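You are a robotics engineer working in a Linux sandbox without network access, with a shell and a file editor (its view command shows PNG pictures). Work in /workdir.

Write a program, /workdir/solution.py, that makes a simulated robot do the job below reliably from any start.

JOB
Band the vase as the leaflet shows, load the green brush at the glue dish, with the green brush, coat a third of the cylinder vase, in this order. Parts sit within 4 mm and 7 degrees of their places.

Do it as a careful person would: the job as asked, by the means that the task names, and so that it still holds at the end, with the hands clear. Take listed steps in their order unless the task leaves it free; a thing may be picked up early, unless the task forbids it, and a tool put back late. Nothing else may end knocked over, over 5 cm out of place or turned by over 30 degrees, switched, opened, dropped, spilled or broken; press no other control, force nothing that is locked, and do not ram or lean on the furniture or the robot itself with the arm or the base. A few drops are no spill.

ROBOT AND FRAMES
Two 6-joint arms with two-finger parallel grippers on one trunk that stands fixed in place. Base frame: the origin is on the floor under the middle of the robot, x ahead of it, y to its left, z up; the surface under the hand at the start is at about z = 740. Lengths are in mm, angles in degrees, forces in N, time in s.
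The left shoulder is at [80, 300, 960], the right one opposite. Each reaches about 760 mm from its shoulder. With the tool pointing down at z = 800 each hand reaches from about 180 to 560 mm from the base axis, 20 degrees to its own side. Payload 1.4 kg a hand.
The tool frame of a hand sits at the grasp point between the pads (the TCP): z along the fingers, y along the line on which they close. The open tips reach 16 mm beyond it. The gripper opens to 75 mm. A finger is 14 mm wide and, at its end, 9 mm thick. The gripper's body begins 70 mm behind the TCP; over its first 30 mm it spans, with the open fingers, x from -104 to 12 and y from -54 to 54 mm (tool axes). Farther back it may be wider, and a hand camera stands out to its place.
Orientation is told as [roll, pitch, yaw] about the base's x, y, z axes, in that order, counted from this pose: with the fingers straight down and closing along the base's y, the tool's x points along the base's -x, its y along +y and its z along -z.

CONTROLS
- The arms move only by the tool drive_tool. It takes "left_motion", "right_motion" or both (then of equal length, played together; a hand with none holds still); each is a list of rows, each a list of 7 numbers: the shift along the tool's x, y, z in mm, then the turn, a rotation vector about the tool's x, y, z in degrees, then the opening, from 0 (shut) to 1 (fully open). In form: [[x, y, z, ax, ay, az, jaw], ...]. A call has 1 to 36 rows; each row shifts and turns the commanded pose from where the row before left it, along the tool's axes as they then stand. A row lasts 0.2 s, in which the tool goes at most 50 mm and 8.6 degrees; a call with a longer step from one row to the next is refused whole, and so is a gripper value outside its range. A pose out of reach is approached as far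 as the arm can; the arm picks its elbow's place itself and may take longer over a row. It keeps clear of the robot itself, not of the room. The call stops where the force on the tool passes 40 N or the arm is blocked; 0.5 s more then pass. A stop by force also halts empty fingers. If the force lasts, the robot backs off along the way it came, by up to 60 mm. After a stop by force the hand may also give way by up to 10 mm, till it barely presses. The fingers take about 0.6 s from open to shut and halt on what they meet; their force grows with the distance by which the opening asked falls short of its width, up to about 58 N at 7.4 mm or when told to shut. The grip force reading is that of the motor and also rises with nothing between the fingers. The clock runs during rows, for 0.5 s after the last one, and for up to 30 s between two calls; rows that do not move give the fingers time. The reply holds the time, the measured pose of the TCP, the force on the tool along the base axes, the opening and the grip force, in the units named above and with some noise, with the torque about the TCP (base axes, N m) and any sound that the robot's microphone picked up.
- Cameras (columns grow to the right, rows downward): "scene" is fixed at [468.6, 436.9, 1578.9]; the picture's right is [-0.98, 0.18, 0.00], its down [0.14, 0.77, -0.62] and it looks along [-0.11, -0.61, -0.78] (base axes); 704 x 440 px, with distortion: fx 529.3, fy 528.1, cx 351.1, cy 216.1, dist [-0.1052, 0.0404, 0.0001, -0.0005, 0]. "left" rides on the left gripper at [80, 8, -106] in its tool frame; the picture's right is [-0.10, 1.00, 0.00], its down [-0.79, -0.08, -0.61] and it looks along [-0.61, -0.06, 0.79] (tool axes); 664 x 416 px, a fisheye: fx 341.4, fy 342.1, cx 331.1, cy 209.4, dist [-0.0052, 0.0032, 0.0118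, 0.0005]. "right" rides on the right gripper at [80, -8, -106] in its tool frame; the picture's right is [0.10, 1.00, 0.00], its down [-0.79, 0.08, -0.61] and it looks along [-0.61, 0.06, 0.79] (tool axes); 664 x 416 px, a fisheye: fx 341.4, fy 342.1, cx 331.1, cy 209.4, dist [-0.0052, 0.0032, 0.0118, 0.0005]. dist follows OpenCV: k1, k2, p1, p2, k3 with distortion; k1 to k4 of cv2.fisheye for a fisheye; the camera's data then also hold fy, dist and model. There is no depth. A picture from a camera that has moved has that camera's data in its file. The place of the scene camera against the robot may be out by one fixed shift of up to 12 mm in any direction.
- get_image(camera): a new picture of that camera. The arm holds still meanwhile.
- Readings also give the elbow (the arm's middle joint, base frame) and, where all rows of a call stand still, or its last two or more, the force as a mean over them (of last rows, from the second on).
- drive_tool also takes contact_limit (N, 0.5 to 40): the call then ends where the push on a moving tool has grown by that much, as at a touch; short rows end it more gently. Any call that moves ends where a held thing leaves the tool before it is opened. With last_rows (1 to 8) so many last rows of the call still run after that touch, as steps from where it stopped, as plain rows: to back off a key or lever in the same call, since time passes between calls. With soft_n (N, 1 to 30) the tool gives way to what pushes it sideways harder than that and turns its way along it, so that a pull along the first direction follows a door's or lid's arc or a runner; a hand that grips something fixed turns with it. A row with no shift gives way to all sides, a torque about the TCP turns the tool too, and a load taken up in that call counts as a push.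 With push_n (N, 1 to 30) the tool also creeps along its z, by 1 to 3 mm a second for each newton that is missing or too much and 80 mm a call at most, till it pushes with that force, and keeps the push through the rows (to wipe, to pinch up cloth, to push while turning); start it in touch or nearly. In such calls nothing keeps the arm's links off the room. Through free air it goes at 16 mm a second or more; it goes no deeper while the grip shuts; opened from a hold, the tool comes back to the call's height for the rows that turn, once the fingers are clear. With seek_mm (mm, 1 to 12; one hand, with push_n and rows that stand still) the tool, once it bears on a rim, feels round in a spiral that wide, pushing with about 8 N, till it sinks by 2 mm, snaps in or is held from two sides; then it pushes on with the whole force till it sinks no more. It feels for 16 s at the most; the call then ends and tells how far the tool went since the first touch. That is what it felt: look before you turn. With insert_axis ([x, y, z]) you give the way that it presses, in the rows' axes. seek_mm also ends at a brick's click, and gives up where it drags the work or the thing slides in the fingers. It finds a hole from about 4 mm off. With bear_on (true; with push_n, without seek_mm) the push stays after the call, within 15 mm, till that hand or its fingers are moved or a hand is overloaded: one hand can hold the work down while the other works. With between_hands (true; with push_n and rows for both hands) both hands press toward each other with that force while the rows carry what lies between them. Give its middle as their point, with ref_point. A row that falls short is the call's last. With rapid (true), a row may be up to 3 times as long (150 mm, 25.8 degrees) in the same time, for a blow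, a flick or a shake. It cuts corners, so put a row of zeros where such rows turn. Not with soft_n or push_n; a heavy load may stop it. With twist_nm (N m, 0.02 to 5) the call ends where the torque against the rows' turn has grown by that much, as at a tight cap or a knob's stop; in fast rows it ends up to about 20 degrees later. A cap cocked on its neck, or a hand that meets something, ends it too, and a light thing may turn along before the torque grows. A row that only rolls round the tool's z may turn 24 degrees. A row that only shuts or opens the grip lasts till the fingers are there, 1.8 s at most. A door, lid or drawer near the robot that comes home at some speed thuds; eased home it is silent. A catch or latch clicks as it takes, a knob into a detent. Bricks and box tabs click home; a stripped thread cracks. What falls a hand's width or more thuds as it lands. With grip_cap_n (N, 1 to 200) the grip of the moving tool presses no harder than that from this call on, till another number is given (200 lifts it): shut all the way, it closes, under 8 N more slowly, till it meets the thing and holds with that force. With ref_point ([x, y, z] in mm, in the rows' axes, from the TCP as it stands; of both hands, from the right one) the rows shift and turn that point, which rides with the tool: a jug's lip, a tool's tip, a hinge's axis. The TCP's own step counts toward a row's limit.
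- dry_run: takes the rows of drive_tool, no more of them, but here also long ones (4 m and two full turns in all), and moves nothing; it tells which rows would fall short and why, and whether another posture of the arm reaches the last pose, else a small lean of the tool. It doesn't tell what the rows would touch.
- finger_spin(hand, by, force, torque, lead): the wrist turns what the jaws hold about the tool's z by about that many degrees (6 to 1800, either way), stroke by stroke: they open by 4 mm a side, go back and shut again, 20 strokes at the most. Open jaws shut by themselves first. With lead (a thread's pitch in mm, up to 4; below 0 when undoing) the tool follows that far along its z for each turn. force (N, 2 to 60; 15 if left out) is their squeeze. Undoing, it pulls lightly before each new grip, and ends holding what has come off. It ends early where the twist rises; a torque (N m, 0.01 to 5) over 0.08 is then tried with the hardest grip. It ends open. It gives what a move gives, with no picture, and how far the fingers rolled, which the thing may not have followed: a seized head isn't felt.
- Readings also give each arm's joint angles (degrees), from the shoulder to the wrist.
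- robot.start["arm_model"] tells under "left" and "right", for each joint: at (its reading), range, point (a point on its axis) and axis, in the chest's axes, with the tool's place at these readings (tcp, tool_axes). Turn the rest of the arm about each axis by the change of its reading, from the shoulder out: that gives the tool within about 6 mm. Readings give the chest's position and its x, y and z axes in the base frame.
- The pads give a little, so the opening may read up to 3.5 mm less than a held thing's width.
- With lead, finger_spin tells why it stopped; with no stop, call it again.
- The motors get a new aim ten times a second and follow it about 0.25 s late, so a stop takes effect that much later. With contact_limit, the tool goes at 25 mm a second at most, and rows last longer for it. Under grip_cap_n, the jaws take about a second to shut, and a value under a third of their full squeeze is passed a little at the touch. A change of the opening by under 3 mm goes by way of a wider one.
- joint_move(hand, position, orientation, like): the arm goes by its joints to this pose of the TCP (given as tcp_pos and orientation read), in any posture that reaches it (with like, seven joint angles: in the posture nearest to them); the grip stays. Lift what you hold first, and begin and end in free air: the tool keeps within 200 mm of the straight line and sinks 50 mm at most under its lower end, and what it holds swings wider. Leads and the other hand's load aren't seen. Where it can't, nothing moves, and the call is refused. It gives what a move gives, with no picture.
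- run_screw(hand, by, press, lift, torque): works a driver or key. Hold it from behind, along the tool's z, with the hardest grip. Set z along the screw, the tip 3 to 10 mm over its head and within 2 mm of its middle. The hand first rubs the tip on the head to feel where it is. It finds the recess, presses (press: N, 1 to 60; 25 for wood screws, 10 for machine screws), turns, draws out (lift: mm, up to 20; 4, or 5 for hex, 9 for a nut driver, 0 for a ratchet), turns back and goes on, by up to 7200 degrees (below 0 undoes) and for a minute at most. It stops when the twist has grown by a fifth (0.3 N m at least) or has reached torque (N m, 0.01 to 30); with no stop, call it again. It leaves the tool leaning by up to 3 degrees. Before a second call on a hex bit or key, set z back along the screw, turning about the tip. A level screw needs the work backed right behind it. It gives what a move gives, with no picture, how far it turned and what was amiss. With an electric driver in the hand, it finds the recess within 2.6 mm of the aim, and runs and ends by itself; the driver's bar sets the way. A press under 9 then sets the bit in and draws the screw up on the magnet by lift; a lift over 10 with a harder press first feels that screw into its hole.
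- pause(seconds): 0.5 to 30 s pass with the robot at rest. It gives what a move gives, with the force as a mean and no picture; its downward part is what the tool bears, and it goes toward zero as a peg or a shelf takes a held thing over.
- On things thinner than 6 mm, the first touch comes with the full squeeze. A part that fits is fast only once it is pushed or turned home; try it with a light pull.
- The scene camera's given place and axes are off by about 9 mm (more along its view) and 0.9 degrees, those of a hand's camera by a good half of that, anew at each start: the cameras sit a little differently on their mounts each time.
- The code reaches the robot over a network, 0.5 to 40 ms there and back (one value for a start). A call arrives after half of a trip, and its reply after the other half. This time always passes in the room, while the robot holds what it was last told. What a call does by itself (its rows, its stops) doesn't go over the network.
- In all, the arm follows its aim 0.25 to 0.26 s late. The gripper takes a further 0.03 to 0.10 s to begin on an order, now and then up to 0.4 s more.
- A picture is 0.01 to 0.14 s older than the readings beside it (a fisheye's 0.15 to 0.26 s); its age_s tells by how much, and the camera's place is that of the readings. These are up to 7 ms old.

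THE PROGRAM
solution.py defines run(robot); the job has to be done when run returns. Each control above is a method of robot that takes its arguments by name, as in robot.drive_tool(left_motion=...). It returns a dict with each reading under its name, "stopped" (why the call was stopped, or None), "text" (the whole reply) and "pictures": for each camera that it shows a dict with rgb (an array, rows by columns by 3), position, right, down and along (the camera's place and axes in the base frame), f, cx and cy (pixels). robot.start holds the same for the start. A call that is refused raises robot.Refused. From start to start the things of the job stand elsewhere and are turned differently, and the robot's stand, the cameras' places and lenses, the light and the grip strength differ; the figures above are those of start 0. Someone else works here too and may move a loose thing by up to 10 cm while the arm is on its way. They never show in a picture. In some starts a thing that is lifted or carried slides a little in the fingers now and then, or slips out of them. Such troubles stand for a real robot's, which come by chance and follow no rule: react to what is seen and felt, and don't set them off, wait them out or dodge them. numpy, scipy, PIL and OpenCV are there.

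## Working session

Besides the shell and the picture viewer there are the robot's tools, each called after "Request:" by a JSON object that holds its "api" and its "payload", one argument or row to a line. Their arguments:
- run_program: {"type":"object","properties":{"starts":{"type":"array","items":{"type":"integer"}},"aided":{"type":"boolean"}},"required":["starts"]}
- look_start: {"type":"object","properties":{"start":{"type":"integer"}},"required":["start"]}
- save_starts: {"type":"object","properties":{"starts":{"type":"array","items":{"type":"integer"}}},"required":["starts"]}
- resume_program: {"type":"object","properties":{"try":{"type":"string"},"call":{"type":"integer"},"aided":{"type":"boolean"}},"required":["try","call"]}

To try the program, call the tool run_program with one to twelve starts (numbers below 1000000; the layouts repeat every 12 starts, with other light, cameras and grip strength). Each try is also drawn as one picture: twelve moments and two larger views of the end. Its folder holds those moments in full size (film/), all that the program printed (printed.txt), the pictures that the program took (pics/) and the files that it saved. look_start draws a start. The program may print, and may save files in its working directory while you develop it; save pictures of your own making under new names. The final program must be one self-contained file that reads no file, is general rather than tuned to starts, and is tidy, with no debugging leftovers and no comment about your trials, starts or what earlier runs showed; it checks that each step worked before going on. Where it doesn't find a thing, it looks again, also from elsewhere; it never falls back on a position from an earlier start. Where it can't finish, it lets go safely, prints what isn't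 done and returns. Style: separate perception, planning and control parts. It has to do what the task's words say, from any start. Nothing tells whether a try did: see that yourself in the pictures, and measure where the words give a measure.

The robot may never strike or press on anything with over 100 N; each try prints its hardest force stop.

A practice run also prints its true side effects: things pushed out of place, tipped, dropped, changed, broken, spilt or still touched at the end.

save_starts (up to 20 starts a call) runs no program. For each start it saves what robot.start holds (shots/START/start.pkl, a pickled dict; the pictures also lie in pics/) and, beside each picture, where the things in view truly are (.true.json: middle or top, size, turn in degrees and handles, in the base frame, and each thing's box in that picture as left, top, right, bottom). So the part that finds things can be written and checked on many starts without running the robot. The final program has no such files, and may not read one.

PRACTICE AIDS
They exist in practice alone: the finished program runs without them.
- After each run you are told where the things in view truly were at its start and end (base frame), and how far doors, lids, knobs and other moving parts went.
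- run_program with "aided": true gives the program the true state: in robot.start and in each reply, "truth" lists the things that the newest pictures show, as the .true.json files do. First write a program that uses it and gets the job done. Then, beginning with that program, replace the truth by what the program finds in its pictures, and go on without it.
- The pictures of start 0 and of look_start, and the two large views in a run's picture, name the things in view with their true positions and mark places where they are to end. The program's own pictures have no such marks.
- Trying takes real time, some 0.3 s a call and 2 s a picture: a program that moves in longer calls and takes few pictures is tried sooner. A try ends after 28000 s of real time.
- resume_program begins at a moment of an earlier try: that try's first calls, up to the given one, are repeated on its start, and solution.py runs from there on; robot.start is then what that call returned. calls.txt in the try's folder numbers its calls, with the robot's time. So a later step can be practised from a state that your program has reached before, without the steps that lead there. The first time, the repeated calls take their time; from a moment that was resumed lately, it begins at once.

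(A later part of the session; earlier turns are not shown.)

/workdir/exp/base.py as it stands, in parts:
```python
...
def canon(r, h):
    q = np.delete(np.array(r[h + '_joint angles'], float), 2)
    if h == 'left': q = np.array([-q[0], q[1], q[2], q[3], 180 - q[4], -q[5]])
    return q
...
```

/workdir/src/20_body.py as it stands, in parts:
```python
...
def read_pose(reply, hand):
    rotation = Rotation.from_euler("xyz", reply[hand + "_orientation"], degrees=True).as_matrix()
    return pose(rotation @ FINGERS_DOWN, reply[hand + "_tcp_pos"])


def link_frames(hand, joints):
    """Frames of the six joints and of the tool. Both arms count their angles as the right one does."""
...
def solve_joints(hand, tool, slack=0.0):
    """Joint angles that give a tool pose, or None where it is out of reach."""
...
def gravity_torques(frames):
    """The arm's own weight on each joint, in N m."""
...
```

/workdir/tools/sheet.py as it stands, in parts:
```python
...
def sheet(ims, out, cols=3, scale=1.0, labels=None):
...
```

```bash
cd /workdir && cat tools/dev.py exp/base.py exp/c1.py tools/sheet.py tools/crop.py tools/grid.py; cat shots/0/pics/000_scene.true.json | head -120; ls shots/0 shots/0/pics
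```

```text
import glob, pickle, json, sys, time, os
for f in sorted(glob.glob('/workdir/src/*.py')): exec(compile(open(f).read(), f, 'exec'))
sys.path.insert(0, '/workdir/tools')
from sheet import sheet
np.set_printoptions(precision=2, suppress=True, linewidth=200)
def load_start(i): return pickle.load(open(f'/workdir/shots/{i}/start.pkl', 'rb'))
def start_truth(i):
    th = {}
    for c in ['scene', 'left', 'right']:
        for k in range(i % 12, 32, 12):
            for t in json.load(open(f'/workdir/shots/{k}/pics/000_{c}.true.json'))['things']: th[t['name']] = t
    return th
def canvas(view, s=2, gamma=0.8, mask=False):
    im = (255 * np.clip(view.rgb / 1.15, 0, 1) ** gamma).astype(np.uint8)[..., ::-1].copy()
    if mask: im[view.free == 0] = (im[view.free == 0] * [1, 0.6, 1]).astype(np.uint8) + np.uint8([0, 0, 0])
    return cv2.resize(im, None, fx=s, fy=s, interpolation=cv2.INTER_CUBIC)
def dots(im, px, s=2, col=(0, 0, 255), r=1):
    for u in px:
        if abs(u).max() < 3000: cv2.circle(im, tuple(np.round(((u + 0.5) * s - 0.5) * 8).astype(int)), int(r * 8), col, -1, cv2.LINE_AA, 3)
def draw(im, view, shape, frame, s=2, col=(0, 0, 255), r=1):
    P = carry(frame, shape(local(frame, view.eye)).points); dots(im, view.project(P)[view.sees(P)], s, col, r)
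def around(im, view, point, s=2, size=90):
    u = np.round(view.project(point) * s).astype(int); p = cv2.copyMakeBorder(im, size * s, size * s, size * s, size * s, 0)
    u = np.clip(u, 0, [im.shape[1], im.shape[0]]); return p[u[1]:u[1] + 2 * size * s, u[0]:u[0] + 2 * size * s]
def fit_mount(view, hand, opening):
    view.pose = nominal_mount(hand); T = transport(view.eye, np.zeros(3))
    m = align([view], finger_shape(hand, opening), pose(), T @ np.diag(np.square([4.5, 3.5, 5, .3, .05, .3])) @ T.T, 800)
    view.pose = view.given
    return inverse(m.pose) @ nominal_mount(hand), m.support
def mask_hand(view, hand, mount, opening):
    tool = view.pose @ inverse(mount)
    for hull in gripper_hulls(hand, opening): view.hide(carry(tool, hull))
def fit_params(make, p, groups, sig, rounds=4, width=(2, 1.2, 0.8, 0.7, 0.7, 0.7, 0.7, 0.7)):
    """make(p)->shape; groups: list of [views, pose, spread]; joint fit of shape parameters."""
    p = np.array(p, float); p0 = p.copy(); n = len(p); sig = np.broadcast_to(sig, n)
    for it in range(rounds):
        H = np.diag(1 / sig ** 2.); bb = (p0 - p) / sig ** 2; sup = []; poses = []
        for views, guess, spread in groups:
            cov = np.diag(np.square(spread)) if np.ndim(spread) == 1 else spread
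            m = align(views, make(p), guess, cov, 100); sup.append(m.support); poses.append(m.pose); A = []; y = []
            for v in views:
                eye = local(m.pose, v.eye); out = make(p)(eye); pts, px, nr = out.in_view(v, m.pose); vis = v.sees(pts)
                if vis.sum() < 3: continue
                J, pl, su = edges_near(v, out, m.pose, np.zeros((6, 6))); vote = su * np.exp(-.5 * (pl / width[it]) ** 2); j = vote.argmax(1); w = np.sqrt(vote.max(1)); r = pl[np.arange(len(j)), j]
                try: Jp = np.stack([((v.project(carry(m.pose, make(p + 1e-4 * e)(eye).points)) - px) * nr).sum(1)[vis] / 1e-4 for e in np.eye(n)], 1)
                except ValueError: continue
                A.append(np.c_[Jp, J] * w[:, None]); y.append(r * w)
            if not A: continue
            A = np.vstack(A); y = np.concatenate(y); N = A.T @ A / .6 ** 2; b = A.T @ y / .6 ** 2; P = np.linalg.inv(cov + 1e-6 * np.eye(6)); N[n:, n:] += P; b[n:] -= P @ difference(m.pose, guess)
            K = N[:n, n:] @ np.linalg.inv(N[n:, n:]); H += N[:n, :n] - K @ N[n:, :n]; bb += b[:n] - K @ b[n:]
        p = p + np.linalg.solve(H, bb); print(it, 'support', np.percentile(sup, [0, 10, 50, 90]), p)
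    return p, poses
import math, pickle, os, sys, time
import numpy as np, cv2
from scipy.spatial.transform import Rotation as Rot
DOWN = np.diag([-1.0, 1.0, -1.0])
def rotv(v): return Rot.from_rotvec(v, degrees=True).as_matrix()
def logr(R): return Rot.from_matrix(R).as_rotvec(degrees=True)
def pose(R, p):
    T = np.eye(4); T[:3, :3] = R; T[:3, 3] = p; return T
def inv(T): return pose(T[:3, :3].T, -T[:3, :3].T @ T[:3, 3])
def rx(a): return rotv([a, 0, 0])
def ry(a): return rotv([0, a, 0])
def rz(a): return rotv([0, 0, a])
def read_pose(r, h):
    return pose(Rot.from_euler('xyz', r[h + '_orientation'], degrees=True).as_matrix() @ DOWN, r[h + '_tcp_pos'])
SIDE = {'left': 1, 'right': -1}
def canon(r, h):
    q = np.delete(np.array(r[h + '_joint angles'], float), 2)
    if h == 'left': q = np.array([-q[0], q[1], q[2], q[3], 180 - q[4], -q[5]])
    return q
def chain(h, q):
    T = pose(rz(q[0]), [60, 300 * SIDE[h], 960]); out = [T]
    for R, p in ((ry(q[1]), [20, 0, 0]), (ry(q[2]), [0, 0, 264]), (ry(q[3]), [-60, 0, 245]), (rx(q[4] - 90), [0, 0, 73.8]), (rz(q[5]), [0, 0, 0]), (np.eye(3), [44.2, 0, 166.5])):
        T = T @ pose(R, p); out.append(T)
    return out
def fk(h, q): return chain(h, q)[-1]
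LO = np.array([-148, -88, 2, -88, 2, -118.]); HI = np.array([148, 118, 175, 88, 178, 118.])
def ik(h, T):
    R = T[:3, :3]
    w = T[:3, 3] - R @ [44.2, 0, 166.5] - [60, 300 * SIDE[h], 960]
    q1 = math.degrees(math.atan2(w[1], w[0]))
    M = rz(-q1) @ R
    s = math.degrees(math.atan2(M[0, 2], M[2, 2])) % 360
    q5 = math.degrees(math.asin(np.clip(-M[1, 2], -1, 1)))
    q6 = math.degrees(math.atan2(M[1, 0], M[1, 1]))
    a = math.hypot(w[0], w[1]) - 20 - 73.8 * math.sin(math.radians(s)); b = w[2] - 73.8 * math.cos(math.radians(s))
    l2 = math.hypot(60, 245); c = (a * a + b * b - 264 ** 2 - l2 ** 2) / (2 * 264 * l2)
    if abs(c) > 1: return None
    e = math.acos(c)
    q2 = math.degrees(math.atan2(a, b) - math.atan2(l2 * math.sin(e), 264 + l2 * c))
    q3 = math.degrees(e + math.atan2(60, 245))
    q = np.array([q1, q2, q3, s - q2 - q3, q5 + 90, q6])
    return q if (q >= LO).all() and (q <= HI).all() else None
def tool(yaw, tilt=0, side=0):
    return rz(yaw) @ ry(-tilt) @ rx(side) @ DOWN
class Bot:
    def __init__(s, robot):
        s.r = robot; s.last = robot.start; s.log = []
        s.cmd = {h: read_pose(s.last, h) for h in SIDE}; s.jaw = {h: 1.0 for h in SIDE}
    def note(s, kind, r, **kw):
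        d = {k: v for k, v in r.items() if k != 'text'}; d.update(kind=kind, cmd={h: s.cmd[h].copy() for h in SIDE}, **kw); s.log.append(d)
        if 'left_tcp_pos' in r or 'right_tcp_pos' in r: s.last = {**s.last, **r}
        if kind == 'pic': s.lastpic = r; d['state'] = {k: v for k, v in s.last.items() if k not in ('pictures', 'text', 'arm_model')}
    def play(s, h, Ts, jaw=None, **kw):
        if jaw is not None: s.jaw[h] = jaw
        for i in range(0, len(Ts), 36):
            rows = []
            for T in Ts[i:i + 36]:
                D = inv(s.cmd[h]) @ T; rows.append([*map(float, D[:3, 3]), *map(float, logr(D[:3, :3])), s.jaw[h]]); s.cmd[h] = T
            r = s.r.drive_tool(**{h + '_motion': rows}, **kw); s.note('move', r, hand=h)
            if r['stopped']:
                print('stopped', r['stopped']); s.cmd[h] = read_pose(r, h); return False
        return True
    def line(s, h, T, step=30, astep=6, hold=1, **kw):
        A = s.cmd[h]; w = logr(A[:3, :3].T @ T[:3, :3]); d = T[:3, 3] - A[:3, 3]
        n = max(1, math.ceil(max(np.linalg.norm(d) / step, np.linalg.norm(w) / astep)))
        return s.play(h, [pose(A[:3, :3] @ rotv(w * k / n), A[:3, 3] + d * k / n) for k in range(1, n + 1)] + [T] * hold, **kw)
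    def joints(s, h, q, hold=1, **kw):
        q0 = ik(h, s.cmd[h]); n = 1
        while True:
            Ts = [fk(h, q0 + (q - q0) * k / n) for k in range(n + 1)]
            Ds = [inv(a) @ b for a, b in zip(Ts, Ts[1:])]
            if max(max(np.linalg.norm(D[:3, 3]) / 35, np.linalg.norm(logr(D[:3, :3])) / 7) for D in Ds) <= 1: break
            n += 1
        return s.play(h, Ts[1:] + Ts[-1:] * hold, **kw)
    def pic(s, c):
        r = s.r.get_image(camera=c); s.note('pic', r, cam=c); return r['pictures'][c]
    def err(s, h):
        M = read_pose(s.last, h); C = s.cmd[h]
        return np.round(M[:3, 3] - C[:3, 3], 1), np.round(logr(M[:3, :3] @ C[:3, :3].T), 1)
    def save(s): pickle.dump({'start': s.r.start, 'log': s.log}, open('log.pkl', 'wb'))
def truth(r): return {t['name']: t for t in r['truth']}
HAND = np.array([[0,40,10,12],[0,-40,10,12],[-20,45,-30,30],[-20,-45,-30,30],[-46,0,-85,75],[80,0,-106,25],[30,0,-130,25],[-44,0,-150,45],[-84,0,-166,45],[-44,0,-240,50]],float)
def crude_clear(h, q, tr):
    F = chain(h, q); S = HAND[:, :3] @ F[-1][:3, :3].T + F[-1][:3, 3]; r = HAND[:, 3]
    d = [(S[:, 2] - r - 775).min()]
    L = tr['vase leaflet']; X = (S - L['centre']) @ rz(L['yaw'])
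    d.append((np.max([np.abs(X[:, 0]) - 210, X[:, 2] - 133, (-X[:, 1] * 265 + X[:, 2] * 193) / 328], 0) - r).min())
    for n, rad in (('cylinder vase', 30), ('glass pedestal', 52)):
        c = tr[n]['centre']; d.append((np.maximum(np.hypot(S[:, 0] - c[0], S[:, 1] - c[1]) - rad, S[:, 2] - tr[n]['foot_top_z'][1]) - r).min())
    d.append((np.minimum(S[:, 1] * SIDE[h] + 170, S[:, 0] - 130) - r).min())
    return min(d)
exec(open('/workdir/tools/dev.py').read())
sys.path.insert(0,'/workdir/exp'); import base
def calibrate(run, verbose=False):
    D=pickle.load(open(run+'/log.pkl','rb')); B=base.truth(D['start'])['vase project board']; C=Calibration(); C.state[54:]=B['centre'][:2]+[B['yaw']]
    C.covariance[54:,54:]=np.eye(3)*.1
    for h in HANDS: C.find_mount(View(D['start']['pictures'][h]),Posture(h,None,None,D['start'][h+'_opening']))
    prevq={h:base.canon(D['start'],h) for h in SIDE}; sgn={h:np.zeros(6) for h in SIDE}; out=[]
    for k,e in enumerate(D['log']):
        if e['kind']=='move':
            for h in SIDE: q=base.canon(e,h); sgn[h]=np.clip(sgn[h]+(q-prevq[h])/0.5,-1,1); prevq[h]=q
        if e['kind']!='pic' or e['cam']=='scene': continue
        h=e['cam']; v=View(e['pictures'][h]); P=Posture(h,solve_joints(h,read_pose(e['state'],h),10),sgn[h].copy(),e['state'][h+'_opening'])
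        mask_hand(v,h,C.mount[h],P.opening); pred=C.camera(v,P)[0]; ok=C.learn(v,P); c=C.board[:3,3]
        if verbose and (k<20 or 160<k<180 or not ok): print(k,h,ok,difference(v.pose,pred),carry(v.pose,local(pred,c))-c,round(C.doubt(v,P,c),1))
        out.append((v,P,k))
    for v,P,k in out: v.ok=C.learn(v,P); v.k=k; v.posture=P
    print(C.state[:48].reshape(-1,6),C.state[54:])
    return [o[0] for o in out], base.truth(D['start']), C
if __name__=='__main__':
    V,tr,C=calibrate('runs/007_start7',True); print(sum(v.ok for v in V))
    ims=[]
    for name,zs,R in (('glass pedestal',(742,820),60),('wide rhinestone band',(742,780),40),('cylinder vase',(742,900),40)):
        c=np.array(tr[name]['centre']); a=np.arange(0,360,10)*RAD; rad=np.c_[np.cos(a),np.sin(a),0*a]; tan=np.cross(Z,rad)
        r=np.arange(5,R,.5); z=np.arange(*zs,.5); E=np.zeros((len(z),len(r))); n=0
        for v in V:
            if not v.ok or length(v.eye-c)>330 or not v.sees(c[None])[0]: continue
            P=c*[1,1,0]+r[None,:,None,None]*rad+z[:,None,None,None]*Z; u=v.project(P); t=unit(v.project(P+.5*tan)-u); s=v.edge_strength(u,t[...,::-1]*[1,-1],ANY); E+=(s/(s+.03)).mean(-1); n+=1
        E=E/E.max(); im=cv2.resize(cv2.applyColorMap((255*E[::-1]**1.5).astype(np.uint8),cv2.COLORMAP_INFERNO),None,fx=3,fy=3,interpolation=cv2.INTER_CUBIC); ims.append(im)
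        pk=np.argwhere((E==maximum_filter(E,5))&(E>.5)); print(name,n,[(float(r[j]),float(z[i]-748),round(float(E[i,j]),2)) for i,j in pk])
    sheet(ims,'viz/a.png',3,0.8)
import sys, cv2, numpy as np
def sheet(ims, out, cols=3, scale=1.0, labels=None):
    h=max(i.shape[0] for i in ims); w=max(i.shape[1] for i in ims); o=[]
    for k,i in enumerate(ims):
        c=np.zeros((h,w,3),np.uint8); c[:i.shape[0],:i.shape[1]]=i
        if scale!=1: c=cv2.resize(c,None,fx=scale,fy=scale,interpolation=cv2.INTER_AREA if scale<1 else cv2.INTER_CUBIC)
        if labels: cv2.putText(c,str(labels[k]),(4,14),0,0.45,(0,255,255),1)
        o.append(c)
    while len(o)%cols: o.append(np.zeros_like(o[0]))
    cv2.imwrite(out,np.vstack([np.hstack(o[i:i+cols]) for i in range(0,len(o),cols)]))
if __name__=='__main__':
    out,cols,scale,*f=sys.argv[1:]
    sheet([cv2.imread(x) for x in f],out,int(cols),float(scale),[x.split('/')[-1] for x in f])
import sys, cv2, numpy as np
sys.path.insert(0,'/workdir/tools')
from sheet import sheet
# crop.py out cols scale gamma file:x,y,w,h ...
out,cols,scale,gam,*f=sys.argv[1:]
ims=[]
for a in f:
    n,b=a.split(':'); x,y,w,h=map(int,b.split(','))
    i=cv2.imread(n)[y:y+h,x:x+w]; ims.append((255*(i/255.)**float(gam)).astype(np.uint8))
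sheet(ims,out,int(cols),float(scale))
import sys, cv2, numpy as np
sys.path.insert(0,'/workdir/tools')
from sheet import sheet
out,cols,scale,gam,*f=sys.argv[1:]; s=int(scale)
ims=[]
for a in f:
    n,b=a.split(':'); x,y,w,h=map(int,b.split(','))
    i=cv2.imread(n)[y:y+h,x:x+w]; i=cv2.resize((255*(i/255.)**float(gam)).astype(np.uint8),None,fx=s,fy=s,interpolation=cv2.INTER_CUBIC)
    for gx in range((x//20+1)*20,x+w,20):
        for gy in range((y//20+1)*20,y+h,20): cv2.circle(i,(int((gx-x+.5)*s),int((gy-y+.5)*s)),1,(0,0,255),-1)
        if gx%40==0: cv2.putText(i,str(gx),(int((gx-x+.5)*s)-12,12),0,0.4,(255,0,0),1)
    for gy in range((y//20+1)*20,y+h,20): cv2.putText(i,str(gy),(0,int((gy-y+.5)*s)+4),0,0.4,(255,0,0),1)
    ims.append(i)
sheet(ims,out,int(cols),1)
{"time_s": 0.0, "things": [{"name": "glass pedestal", "centre": [410.0, -245.0, 780.0], "size": [104.0, 104.0, 64.0], "yaw": 48.0, "tilt": 0, "foot_top_z": [748.0, 812.0], "box": [296, 172, 347, 225]}, {"name": "cylinder vase", "centre": [534.0, -84.0, 820.0], "size": [50.0, 50.0, 145.0], "yaw": -95.0, "tilt": 0, "foot_top_z": [748.0, 893.0], "box": [241, 223, 282, 292]}, {"name": "wide rhinestone band", "centre": [208.0, -277.0, 757.0], "size": [58.0, 58.0, 20.0], "yaw": -142.0, "tilt": 15, "foot_top_z": [738.0, 776.0], "box": [400, 164, 429, 188]}, {"name": "lipped rhinestone band", "centre": [310.0, -334.0, 756.0], "size": [58.0, 58.0, 16.0], "yaw": -101.0, "tilt": 0, "foot_top_z": [748.0, 764.0], "box": [348, 152, 375, 176]}, {"name": "green brush", "centre": [331.0, -97.0, 771.0], "size": [212.0, 21.0, 12.0], "yaw": -130.0, "tilt": 1, "foot_top_z": [764.0, 779.0], "box": [346, 209, 404, 295]}, {"name": "glue dish", "centre": [621.0, 40.0, 753.0], "size": [64.0, 128.0, 26.0], "yaw": -3.0, "tilt": 0, "foot_top_z":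 [740.0, 766.0], "box": [201, 309, 243, 388]}, {"name": "vase leaflet", "centre": [526.0, -386.0, 873.0], "size": [420.0, 193.0, 265.0], "yaw": -132.0, "tilt": 0, "foot_top_z": [740.0, 1005.0], "box": [132, 20, 348, 252]}, {"name": "vase project board", "centre": [385.0, -158.0, 756.0], "size": [400.0, 220.0, 32.0], "yaw": -130.0, "tilt": 0, "foot_top_z": [740.0, 772.0], "box": [235, 154, 434, 346]}]}shots/0:
pics
start.pkl

shots/0/pics:
000_left.json
000_left.png
000_left.true.json
000_right.json
000_right.png
000_right.true.json
000_scene.json
000_scene.png
000_scene.true.json
```

View /workdir/start0/pics/000_scene.png

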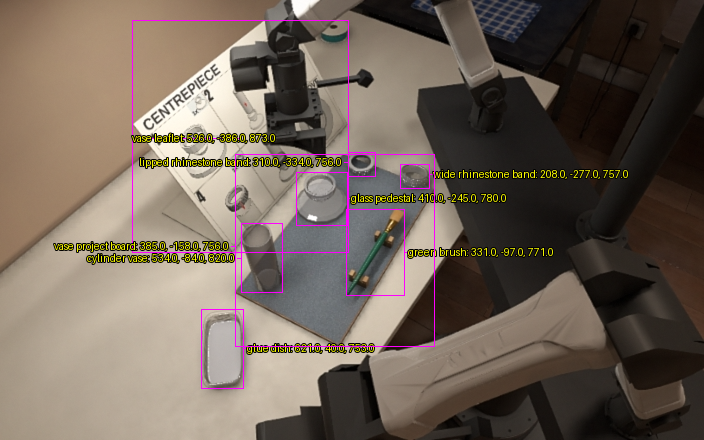

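```bash
cd /workdir && ls viz runs/00*/pics | head -150 | tr '\n' ' '; cat runs/006_start2/printed.txt | head -30; cat exp/e1.py exp/e2.py
```

```text
runs/002_start2/pics: 000_left.json 000_left.png 000_right.json 000_right.png 000_scene.json 000_scene.png  runs/003_start1/pics: 000_left.json 000_left.png 000_right.json 000_right.png 000_scene.json 000_scene.png  runs/005_start2/pics: 000_left.json 000_left.png 000_right.json 000_right.png 000_scene.json 000_scene.png 002_right.json 002_right.png  runs/006_start2/pics: 000_left.json 000_left.png 000_right.json 000_right.png 000_scene.json 000_scene.png 002_right.json 002_right.png 004_right.json 004_right.png 007_right.json 007_right.png 009_right.json 009_right.png 012_right.json 012_right.png 014_right.json 014_right.png 016_right.json 016_right.png 019_right.json 019_right.png 021_right.json 021_right.png 023_right.json 023_right.png 026_right.json 026_right.png 028_right.json 028_right.png 030_right.json 030_right.png 033_left.json 033_left.png 035_left.json 035_left.png 038_left.json 038_left.png 040_left.json 040_left.png 042_left.json 042_left.png  runs/007_start7/pics: 000_left.json 000_left.png 000_right.json 000_right.png 000_scene.json 000_scene.png 003_right.json 003_right.png 006_right.json 006_right.png 008_right.json 008_right.png 011_right.json 011_right.png 013_right.json 013_right.png 016_right.json 016_right.png 018_right.json 018_right.png 021_right.json 021_right.png 023_right.json 023_right.png 026_right.json 026_right.png 028_right.json 028_right.png 031_right.json 031_right.png 033_right.json 033_right.png 035_right.json 035_right.png 038_right.json 038_right.png 041_right.json 041_right.png 043_right.json 043_right.png 045_right.json 045_right.png 048_right.json 048_right.png 050_right.json 050_right.png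 052_right.json 052_right.png 055_right.json 055_right.png 057_right.json 057_right.png 059_right.json 059_right.png 062_right.json 062_right.png 064_right.json 064_right.png 067_right.json 067_right.png 070_right.json 070_right.png 072_right.json 072_right.png 075_right.json 075_right.png 077_right.json 077_right.png 080_right.json 080_right.png 082_right.json 082_right.png 085_right.json 085_right.png 087_right.json 087_right.png 089_right.json 089_right.png 091_right.json /workdir/runs/006_start2 ['.link', 'solution.py', 'printed.txt', 'pics'] True 3.13.15 (main, Aug  5 2026, 12:25:43) [GCC 15.3.0]
['Refused', 'start']
right (397, -300, 1000) 0 0 0 (array([ 0.7, -0.8, -8.4]), array([0.5, 0.9, 0.1])) [-0.7, 0.1, -1.5] t 1.6 [] 2.83
unreach right (420, -150, 1020) 25 0
right (470, -130, 1050) 25 20 0 (array([ 0.3, -0.3,  6.1]), array([ 0.8, -1.1, -0.7])) [-0.9, -0.1, -0.8] t 3.8 [] 2.93
unreach right (400, -130, 1020) 60 0
unreach right (400, -100, 1020) -20 0
unreach right (300, -130, 1000) 30 -10
right (420, -250, 1000) 90 0 0 (array([-1.7,  4.5, -5.7]), array([ 0.1,  1.3, -0.4])) [0.7, 1.4, 0.5] t 7.0 [] 4.27
right (380, -150, 950) 20 0 20 (array([ 1.9, -4.3, -3.5]), array([-0.8,  0.4,  0.5])) [1.7, 0.3, 0.6] t 10.4 [] 4.59
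right (380, -150, 950) 20 0 -20 (array([-0.5, -0.5,  2.2]), array([ 0.9, -0.2, -0.2])) [-0.9, -0.6, -0.1] t 12.8 [] 3.0
right (400, -247, 810) 0 0 0 (array([ 2.7, -1.5,  7.8]), array([-0.8, -0.7, -0.5])) [0.5, -0.8, 0.9] t 14.8 [] 2.51
right (400, -247, 810) 40 0 0 (array([ 2. , -2.7,  2.3]), array([-0.3, -0.1, -1.2])) [0.9, -0.4, 0.1] t 17.0 [] 2.81
right (490, -210, 810) 10 0 0 (array([ 2.2, -1.3,  7.3]), array([-0. , -1.5,  0.6])) [-2.6, -0.4, 0.0] t 18.8 [] 2.31
right (400, -85, 820) 0 0 0 (array([-2.7, -1.4, -7.4]), array([-0.7,  1.4,  0.6])) [1.9, 0.8, -0.2] t 20.8 [] 2.61
right (400, -85, 880) 30 0 0 (array([ -2. ,  -2.4, -12.3]), array([-0.9,  1.4, -1.4])) [1.0, -1.3, -0.2] t 22.5 [] 2.49
right (510, -80, 880) 30 20 0 (array([-5.8, -2.9,  5.2]), array([-0.6,  0.3, -0.4])) [-2.8, -2.0, -0.6] t 24.1 [] 2.04
right (480, -95, 860) 30 45 0 (array([ -2.3,  -0.2, -10.1]), array([-1.1,  1.5, -0.3])) [1.8, 0.9, -0.6] t 26.0 [] 2.68
right (397, -300, 1000) 0 0 0 (array([-0.7,  2.2,  1.7]), array([ 0.6, -1.2,  0.1])) [-1.7, -0.1, -1.3] t 28.6 [] 3.18
left (397, 300, 1000) 0 0 0 (array([ 0. ,  2.9, -6.2]), array([ 0.6,  0.7, -0.2])) [-0.7, 0.1, -0.6] t 30.2 [] 2.15
unreach left (400, 100, 1050) -35 0
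unreach left (430, 50, 1050) -60 15
unreach left (330, 50, 1000) -20 0
left (380, 200, 1000) -80 0 0 (array([ 0.7,  1.5, -3.5]), array([0.7, 0.8, 1. ])) [1.1, 0.2, 0.4] t 33.8 [] 4.24
left (480, 150, 940) -25 30 0 (array([-1.1, -3.5,  6.3]), array([-0.3, -0.4, -1.5])) [0.0, 0.1, 0.1] t 36.7 [] 3.55
left (450, 260, 830) 0 0 0 (array([-0.7, -1. ,  4. ]), array([-0.6, -0.5, -0.8])) [-2.8, 0.4, -0.7] t 38.9 [] 2.85
left (397, 300, 1000) 0 0 0 (array([-0.1, -4.1, -9.6]), array([-0.5,  1.4,  0.3])) [0.1, 0.2, -1.0] t 41.1 [] 2.59
dict_keys(['stopped', 'time_s', 'left_tcp_pos', 'left_orientation', 'left_wrist_force', 'left_torque', 'left_opening', 'left_finger_force', 'left_joint angles', 'left_elbow', 'right_tcp_pos', 'right_orientation', 'right_wrist_force', 'right_torque', 'right_opening', 'right_finger_force', 'right_joint angles', 'right_elbow', "right joints allow a turn about the tool's z of", 'chest position', 'chest axes', 'truth', 'pictures', 'kind', 'cmd', 'hand'])
time_s: 41.1
left_tcp_pos: [396.9, 295.9, 990.4]
def run(robot):
    b = Bot(robot)
    print(os.getcwd(), os.listdir('.'), os.path.exists('/workdir/exp'), sys.version)
    print([a for a in dir(robot) if not a.startswith('_')])
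    views = [('right', (397,-300,1000), 0, 0, 0), ('right', (420,-150,1020), 25, 0, 0), ('right', (470,-130,1050), 25, 20, 0),
             ('right', (400,-130,1020), 60, 0, 0), ('right', (400,-100,1020), -20, 0, 0), ('right', (300,-130,1000), 30, -10, 0),
             ('right', (420,-250,1000), 90, 0, 0), ('right', (380,-150,950), 20, 0, 20), ('right', (380,-150,950), 20, 0, -20),
             ('right', (400,-247,810), 0, 0, 0), ('right', (400,-247,810), 40, 0, 0), ('right', (490,-210,810), 10, 0, 0), ('right', (400,-85,820), 0, 0, 0),
             ('right', (400,-85,880), 30, 0, 0), ('right', (510,-80,880), 30, 20, 0), ('right', (480,-95,860), 30, 45, 0), ('right', (397,-300,1000), 0, 0, 0),
             ('left', (397,300,1000), 0, 0, 0), ('left', (400,100,1050), -35, 0, 0), ('left', (430,50,1050), -60, 15, 0), ('left', (330,50,1000), -20, 0, 0),
             ('left', (380,200,1000), -80, 0, 0), ('left', (480,150,940), -25, 30, 0), ('left', (450,260,830), 0, 0, 0), ('left', (397,300,1000), 0, 0, 0)]
    for h, p, yaw, tilt, side in views:
        T = pose(tool(yaw, tilt, side), p)
        if ik(h, T) is None: print('unreach', h, p, yaw, tilt); continue
        t0 = time.time()
        b.line(h, T)
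        print(h, p, yaw, tilt, side, b.err(h), b.last[h + '_wrist_force'], 't', b.last['time_s'], list(b.last['pictures']), round(time.time() - t0, 2))
        t0 = time.time(); b.pic(h)
    print(b.log[0].keys()); print(b.last['text']); print(b.lastpic.keys(), b.lastpic['text'])
    b.save()
def run(robot):
    b = Bot(robot); tr = truth(robot.start); rng = np.random.default_rng(1); B = np.array(tr['vase project board']['centre'])
    for h in ('right', 'left'):
        home = ik(h, b.cmd[h]); n = 0
        b.line(h, pose(b.cmd[h][:3, :3], b.cmd[h][:3, 3] + [-20, 0, 90])); home = ik(h, b.cmd[h])
        prev = None
        while n < 45:
            q = rng.uniform([-10, -15, 30, -30, 50, -110], [60, 70, 140, 86, 130, 110]); q[0] *= -SIDE[h]
            if n % 3 == 2: q = prev[-2]
            T = fk(h, q); C = T[:3, 3] + T[:3, :3] @ [80, 0, -106]; v = (B - C) @ T[:3, :3]; d = np.linalg.norm(v); v /= d
            if n % 3 != 2:
                if v @ [-0.35, 0, 0.94] < 0.93 or d > 420 or d < 200 or C[2] < 900: continue
            q0 = ik(h, b.cmd[h])
            if min(crude_clear(h, q0 + (q - q0) * t, tr) for t in np.linspace(0.2, 1, 15)) < 15:
                if n % 3 == 2: n += 1
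                continue
            prev = (prev or []) + [q]
            b.joints(h, q, hold=2); b.pic(h); n += 1
        b.joints(h, home)
        if h == 'right':
            A = pose(tool(30), (370, -120, 930)); b.line(h, A, hold=2)
            for ax in range(3):
                for s in [1] * 3 + [2] * 6 + [-2] * 12 + [0.5] * 4:
                    T = b.cmd[h].copy(); T[ax, 3] += s; b.play(h, [T]); b.log[-1]['tag'] = 'step'
                b.line(h, A)
            for k in range(4):
                r = robot.pause(seconds=1); b.note('pause', r)
            b.joints(h, home)
    b.line('right', pose(tool(0), (330, -130, 950)))
    b.line('left', pose(tool(-90, 50), (330, 130, 1000))); b.pic('left')
    b.line('right', pose(tool(90), (330, -130, 950))); b.pic('left')
    b.line('right', pose(tool(-45), (330, -130, 950))); b.pic('left')
    for j in (1, 0.7, 0.4, 0.15, 0):
        b.play('right', [b.cmd['right']] * 4, jaw=j); b.pic('right')
    b.pic('left'); b.pic('scene')
    b.save()
```

```bash
cd /workdir && python tools/sheet.py viz/a.png 3 0.8 runs/006_start2/pics/{004,014,016,019,021,023,026,028,040}_*.png && python tools/crop.py viz/b.png 2 2 1 shots/7/pics/000_right.png:0,0,400,300 runs/007_start7/pics/308_left.png:0,0,400,300 2>&1 | tail -1; ls runs/007_start7/pics | tail -22 | tr '\n' ' '
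```

```text
304_left.json 304_left.png 308_left.json 308_left.png 311_left.json 311_left.png 313_left.json 313_left.png 315_right.json 315_right.png 317_right.json 317_right.png 319_right.json 319_right.png 321_right.json 321_right.png 323_right.json 323_right.png 324_left.json 324_left.png 325_scene.json 325_scene.png 
```

View /workdir/viz/a.png

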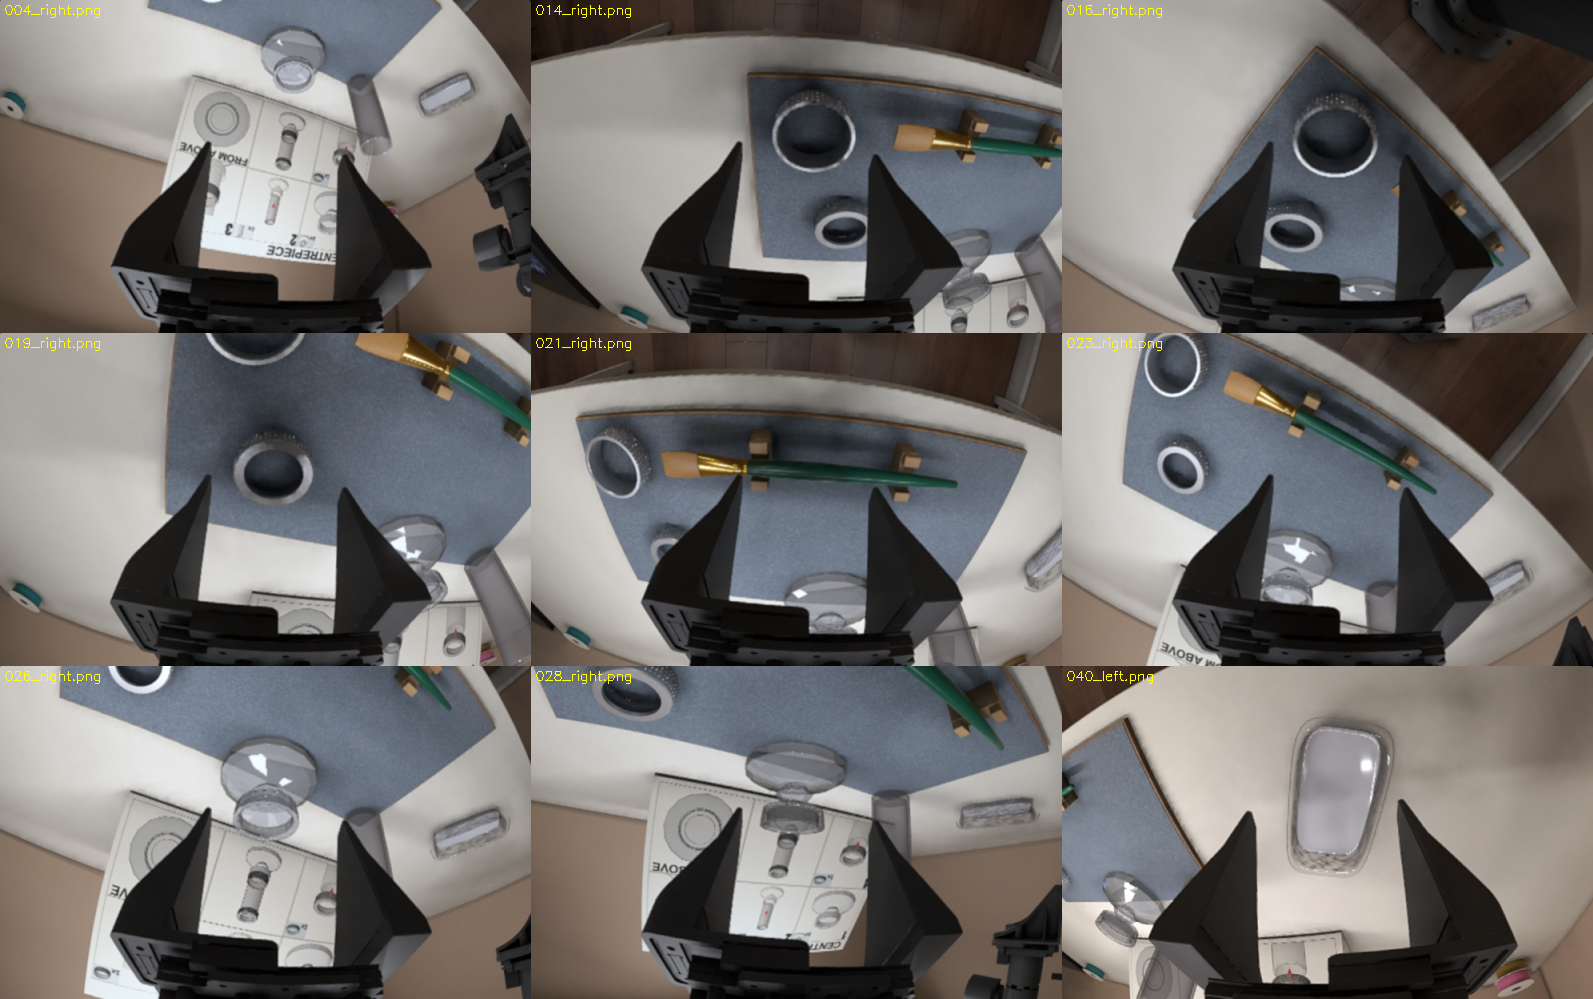

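```bash
cd /workdir && cat runs/007_start7/pics/003_right.json; echo; cat > exp/d1.py <<'EOF'
exec(open('/workdir/tools/dev.py').read())
sys.path.insert(0,'/workdir/exp'); import base
D=pickle.load(open('runs/007_start7/log.pkl','rb'))
print({k:v for k,v in D['start'].items() if k not in('pictures','truth','text','arm_model')})
for h in HANDS:
    prev=base.canon(D['start'],h); rows=[]
    for e in D['log']:
        if e['kind']!='move' or e.get('hand')!=h: continue
        q=solve_joints(h,read_pose(e,h),20); c=solve_joints(h,e['cmd'][h],20)
        rows.append((q,c,q-prev,gravity_torques(link_frames(h,q)))); prev=q
    Q,C,dQ,G=map(np.array,zip(*rows))
    for j in range(6):
        m=abs(dQ[:,j])>3; s=np.sign(dQ[m,j]); y=(C-Q)[m,j]; g=G[m,j]
        A=np.c_[np.ones(m.sum()),s,g,s*abs(g)]; x=np.linalg.lstsq(A+1e-9,y,rcond=1e-6)[0]; x2=np.linalg.lstsq(A[:,:2],y,rcond=None)[0]
        print(h,j,m.sum(),x,'res',np.std(y-A@x).round(3),'simple',x2,np.std(y-A[:,:2]@x2).round(3),'g',g.min().round(1),g.max().round(1))
EOF
python exp/d1.py; ls runs/007_start7 runs/007_start7/film; head -5 runs/007_start7/calls.txt
```

```text
{"position": [232.9, -84.2, 968.2], "right": [0.2632, 0.9225, 0.2826], "down": [0.5212, -0.3824, 0.763], "along": [0.8118, -0.0535, -0.5814], "f": 341.4, "cx": 331.1, "cy": 209.4, "fy": 342.1, "dist": [-0.0052, 0.0032, 0.0118, 0.0005], "model": "fisheye", "age_s": 0.185}
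{'stopped': None, 'time_s': 0.0, 'left_tcp_pos': [396.9, 304.3, 885.2], 'left_orientation': [0.5, 0.1, -0.1], 'left_wrist_force': [0.6, 0.5, 1.0], 'left_torque': [0.01, -0.02, 0.02], 'left_opening': 75.2, 'left_finger_force': 0.0, 'left_joint angles': [-0.4, 26.7, 0.0, 93.2, 60.1, 90.5, -0.5], 'left_elbow': [198.0, 301.8, 1197.9], 'right_tcp_pos': [305.5, -299.2, 882.8], 'right_orientation': [-0.2, -0.1, 1.1], 'right_wrist_force': [0.0, -0.1, -0.6], 'right_torque': [-0.01, -0.01, 0.04], 'right_opening': 74.8, 'right_finger_force': 0.0, 'right_joint angles': [0.4, 8.0, 0.0, 118.7, 53.2, 90.2, -0.6], 'right_elbow': [114.3, -298.4, 1219.9], 'chest position': [0.1, -0.0, 960.0], 'chest axes': [[1.0, 0.0, 0.0], [0.0, 1.0, 0.0], [0.0, 0.0, 1.0]]}
left 0 39 [-0.02  0.31 -0.   -0.  ] res 0.23 simple [-0.02  0.31] 0.23 g 0.0 0.0
left 1 46 [ 0.24 -0.01 -0.05  0.15] res 0.274 simple [0.08 0.95] 0.323 g 4.2 9.8
left 2 43 [-0.65  0.12  0.08  0.14] res 0.389 simple [-0.25  0.77] 0.395 g 3.8 5.4
left 3 48 [0.03 0.54 0.11 0.29] res 0.363 simple [0.03 0.64] 0.372 g -0.2 0.9
left 4 41 [-0.05  0.62 -0.57  0.32] res 0.177 simple [-0.01  0.72] 0.201 g -0.3 0.3
left 5 45 [0.02 0.63 0.   0.  ] res 0.237 simple [0.02 0.63] 0.237 g -0.0 0.0
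right 0 46 [-0.04  0.3  -0.   -0.  ] res 0.242 simple [-0.04  0.3 ] 0.242 g 0.0 0.0
right 1 48 [-0.09 -0.04 -0.    0.17] res 0.269 simple [0.09 1.09] 0.371 g 3.9 10.5
right 2 47 [-2.39  2.2   0.47 -0.28] res 0.456 simple [-0.17  0.89] 0.473 g 4.4 5.3
right 3 47 [-0.    0.64 -0.08  0.18] res 0.404 simple [-0.05  0.71] 0.407 g -0.1 1.0
right 4 42 [ 0.08  0.63 -1.76 -0.51] res 0.147 simple [0.05 0.74] 0.188 g -0.2 0.3
right 5 47 [-0.06  0.79 -0.   -0.  ] res 0.256 simple [-0.06  0.79] 0.256 g -0.0 0.0
runs/007_start7:
calls.txt
film
film.png
log.pkl
pics
poses.pkl
printed.txt
solution.py

runs/007_start7/film:
00_0s.png
01_26s.png
02_50s.png
03_83s.png
04_113s.png
05_137s.png
06_172s.png
07_202s.png
08_253s.png
09_323s.png
10_381s.png
11_440s.png
1 1.6 s drive_tool
2 4.0 s drive_tool
3 4.0 s get_image
4 6.7 s drive_tool
5 6.7 s get_image
```

```bash
cd /workdir && cat > exp/d2.py <<'EOF'
exec(open('/workdir/tools/dev.py').read())
D=pickle.load(open('runs/007_start7/log.pkl','rb')); h='right'
import matplotlib; matplotlib.use('Agg'); import matplotlib.pyplot as plt
E=[e for e in D['log'] if e.get('tag')=='step']
Q=np.array([solve_joints(h,read_pose(e,h),20) for e in E]); C=np.array([solve_joints(h,e['cmd'][h],20) for e in E])
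f,a=plt.subplots(2,3,figsize=(14,7))
for j in range(6): a.flat[j].plot(C[:,j],'.-'); a.flat[j].plot(Q[:,j],'.-'); a.flat[j].grid()
plt.tight_layout(); plt.savefig('viz/a.png',dpi=80)
EOF
python exp/d2.py 2>&1 | tail -2
```

```text
    ^^^^^^^^^^^^^^^^^
ModuleNotFoundError: No module named 'matplotlib'
```

```bash
cd /workdir && cat > tools/plot.py <<'EOF'
import cv2, numpy as np
COLS=[(200,0,0),(0,0,220),(0,150,0),(150,0,150),(0,140,200),(0,0,0)]
def plot(series, size=(460,260), title='', xy=False):
    im=np.full((size[1],size[0],3),255,np.uint8)
    S=[np.asarray(s,float) if xy else np.c_[np.arange(len(s)),s] for s in series]; A=np.vstack(S); lo=A.min(0); hi=A.max(0)+1e-9
    for k,s in enumerate(S):
        p=((s-lo)/(hi-lo)*[size[0]-60,-(size[1]-30)]+[50,size[1]-15]).astype(np.int32)
        if not xy: cv2.polylines(im,[p],False,COLS[k%6],1,cv2.LINE_AA)
        for u in p: cv2.circle(im,tuple(u),2,COLS[k%6],-1)
    for t,p in ((f'{hi[1]:.2f}',(0,18)),(f'{lo[1]:.2f}',(0,size[1]-12)),(f'{title} x {lo[0]:.1f}..{hi[0]:.1f}',(60,10))): cv2.putText(im,t,p,0,0.4,(0,0,0),1)
    return im
EOF
cat > exp/d2.py <<'EOF'
exec(open('/workdir/tools/dev.py').read())
from plot import plot
D=pickle.load(open('runs/007_start7/log.pkl','rb')); h='right'
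E=[e for e in D['log'] if e.get('tag')=='step']
Q=np.array([solve_joints(h,read_pose(e,h),20) for e in E]); C=np.array([solve_joints(h,e['cmd'][h],20) for e in E])
sheet([plot([C[:,j],Q[:,j]],title=f'J{j+1}') for j in range(6)],'viz/a.png',3)
EOF
python exp/d2.py 2>&1 | tail -2
```

```text
(no output)
```

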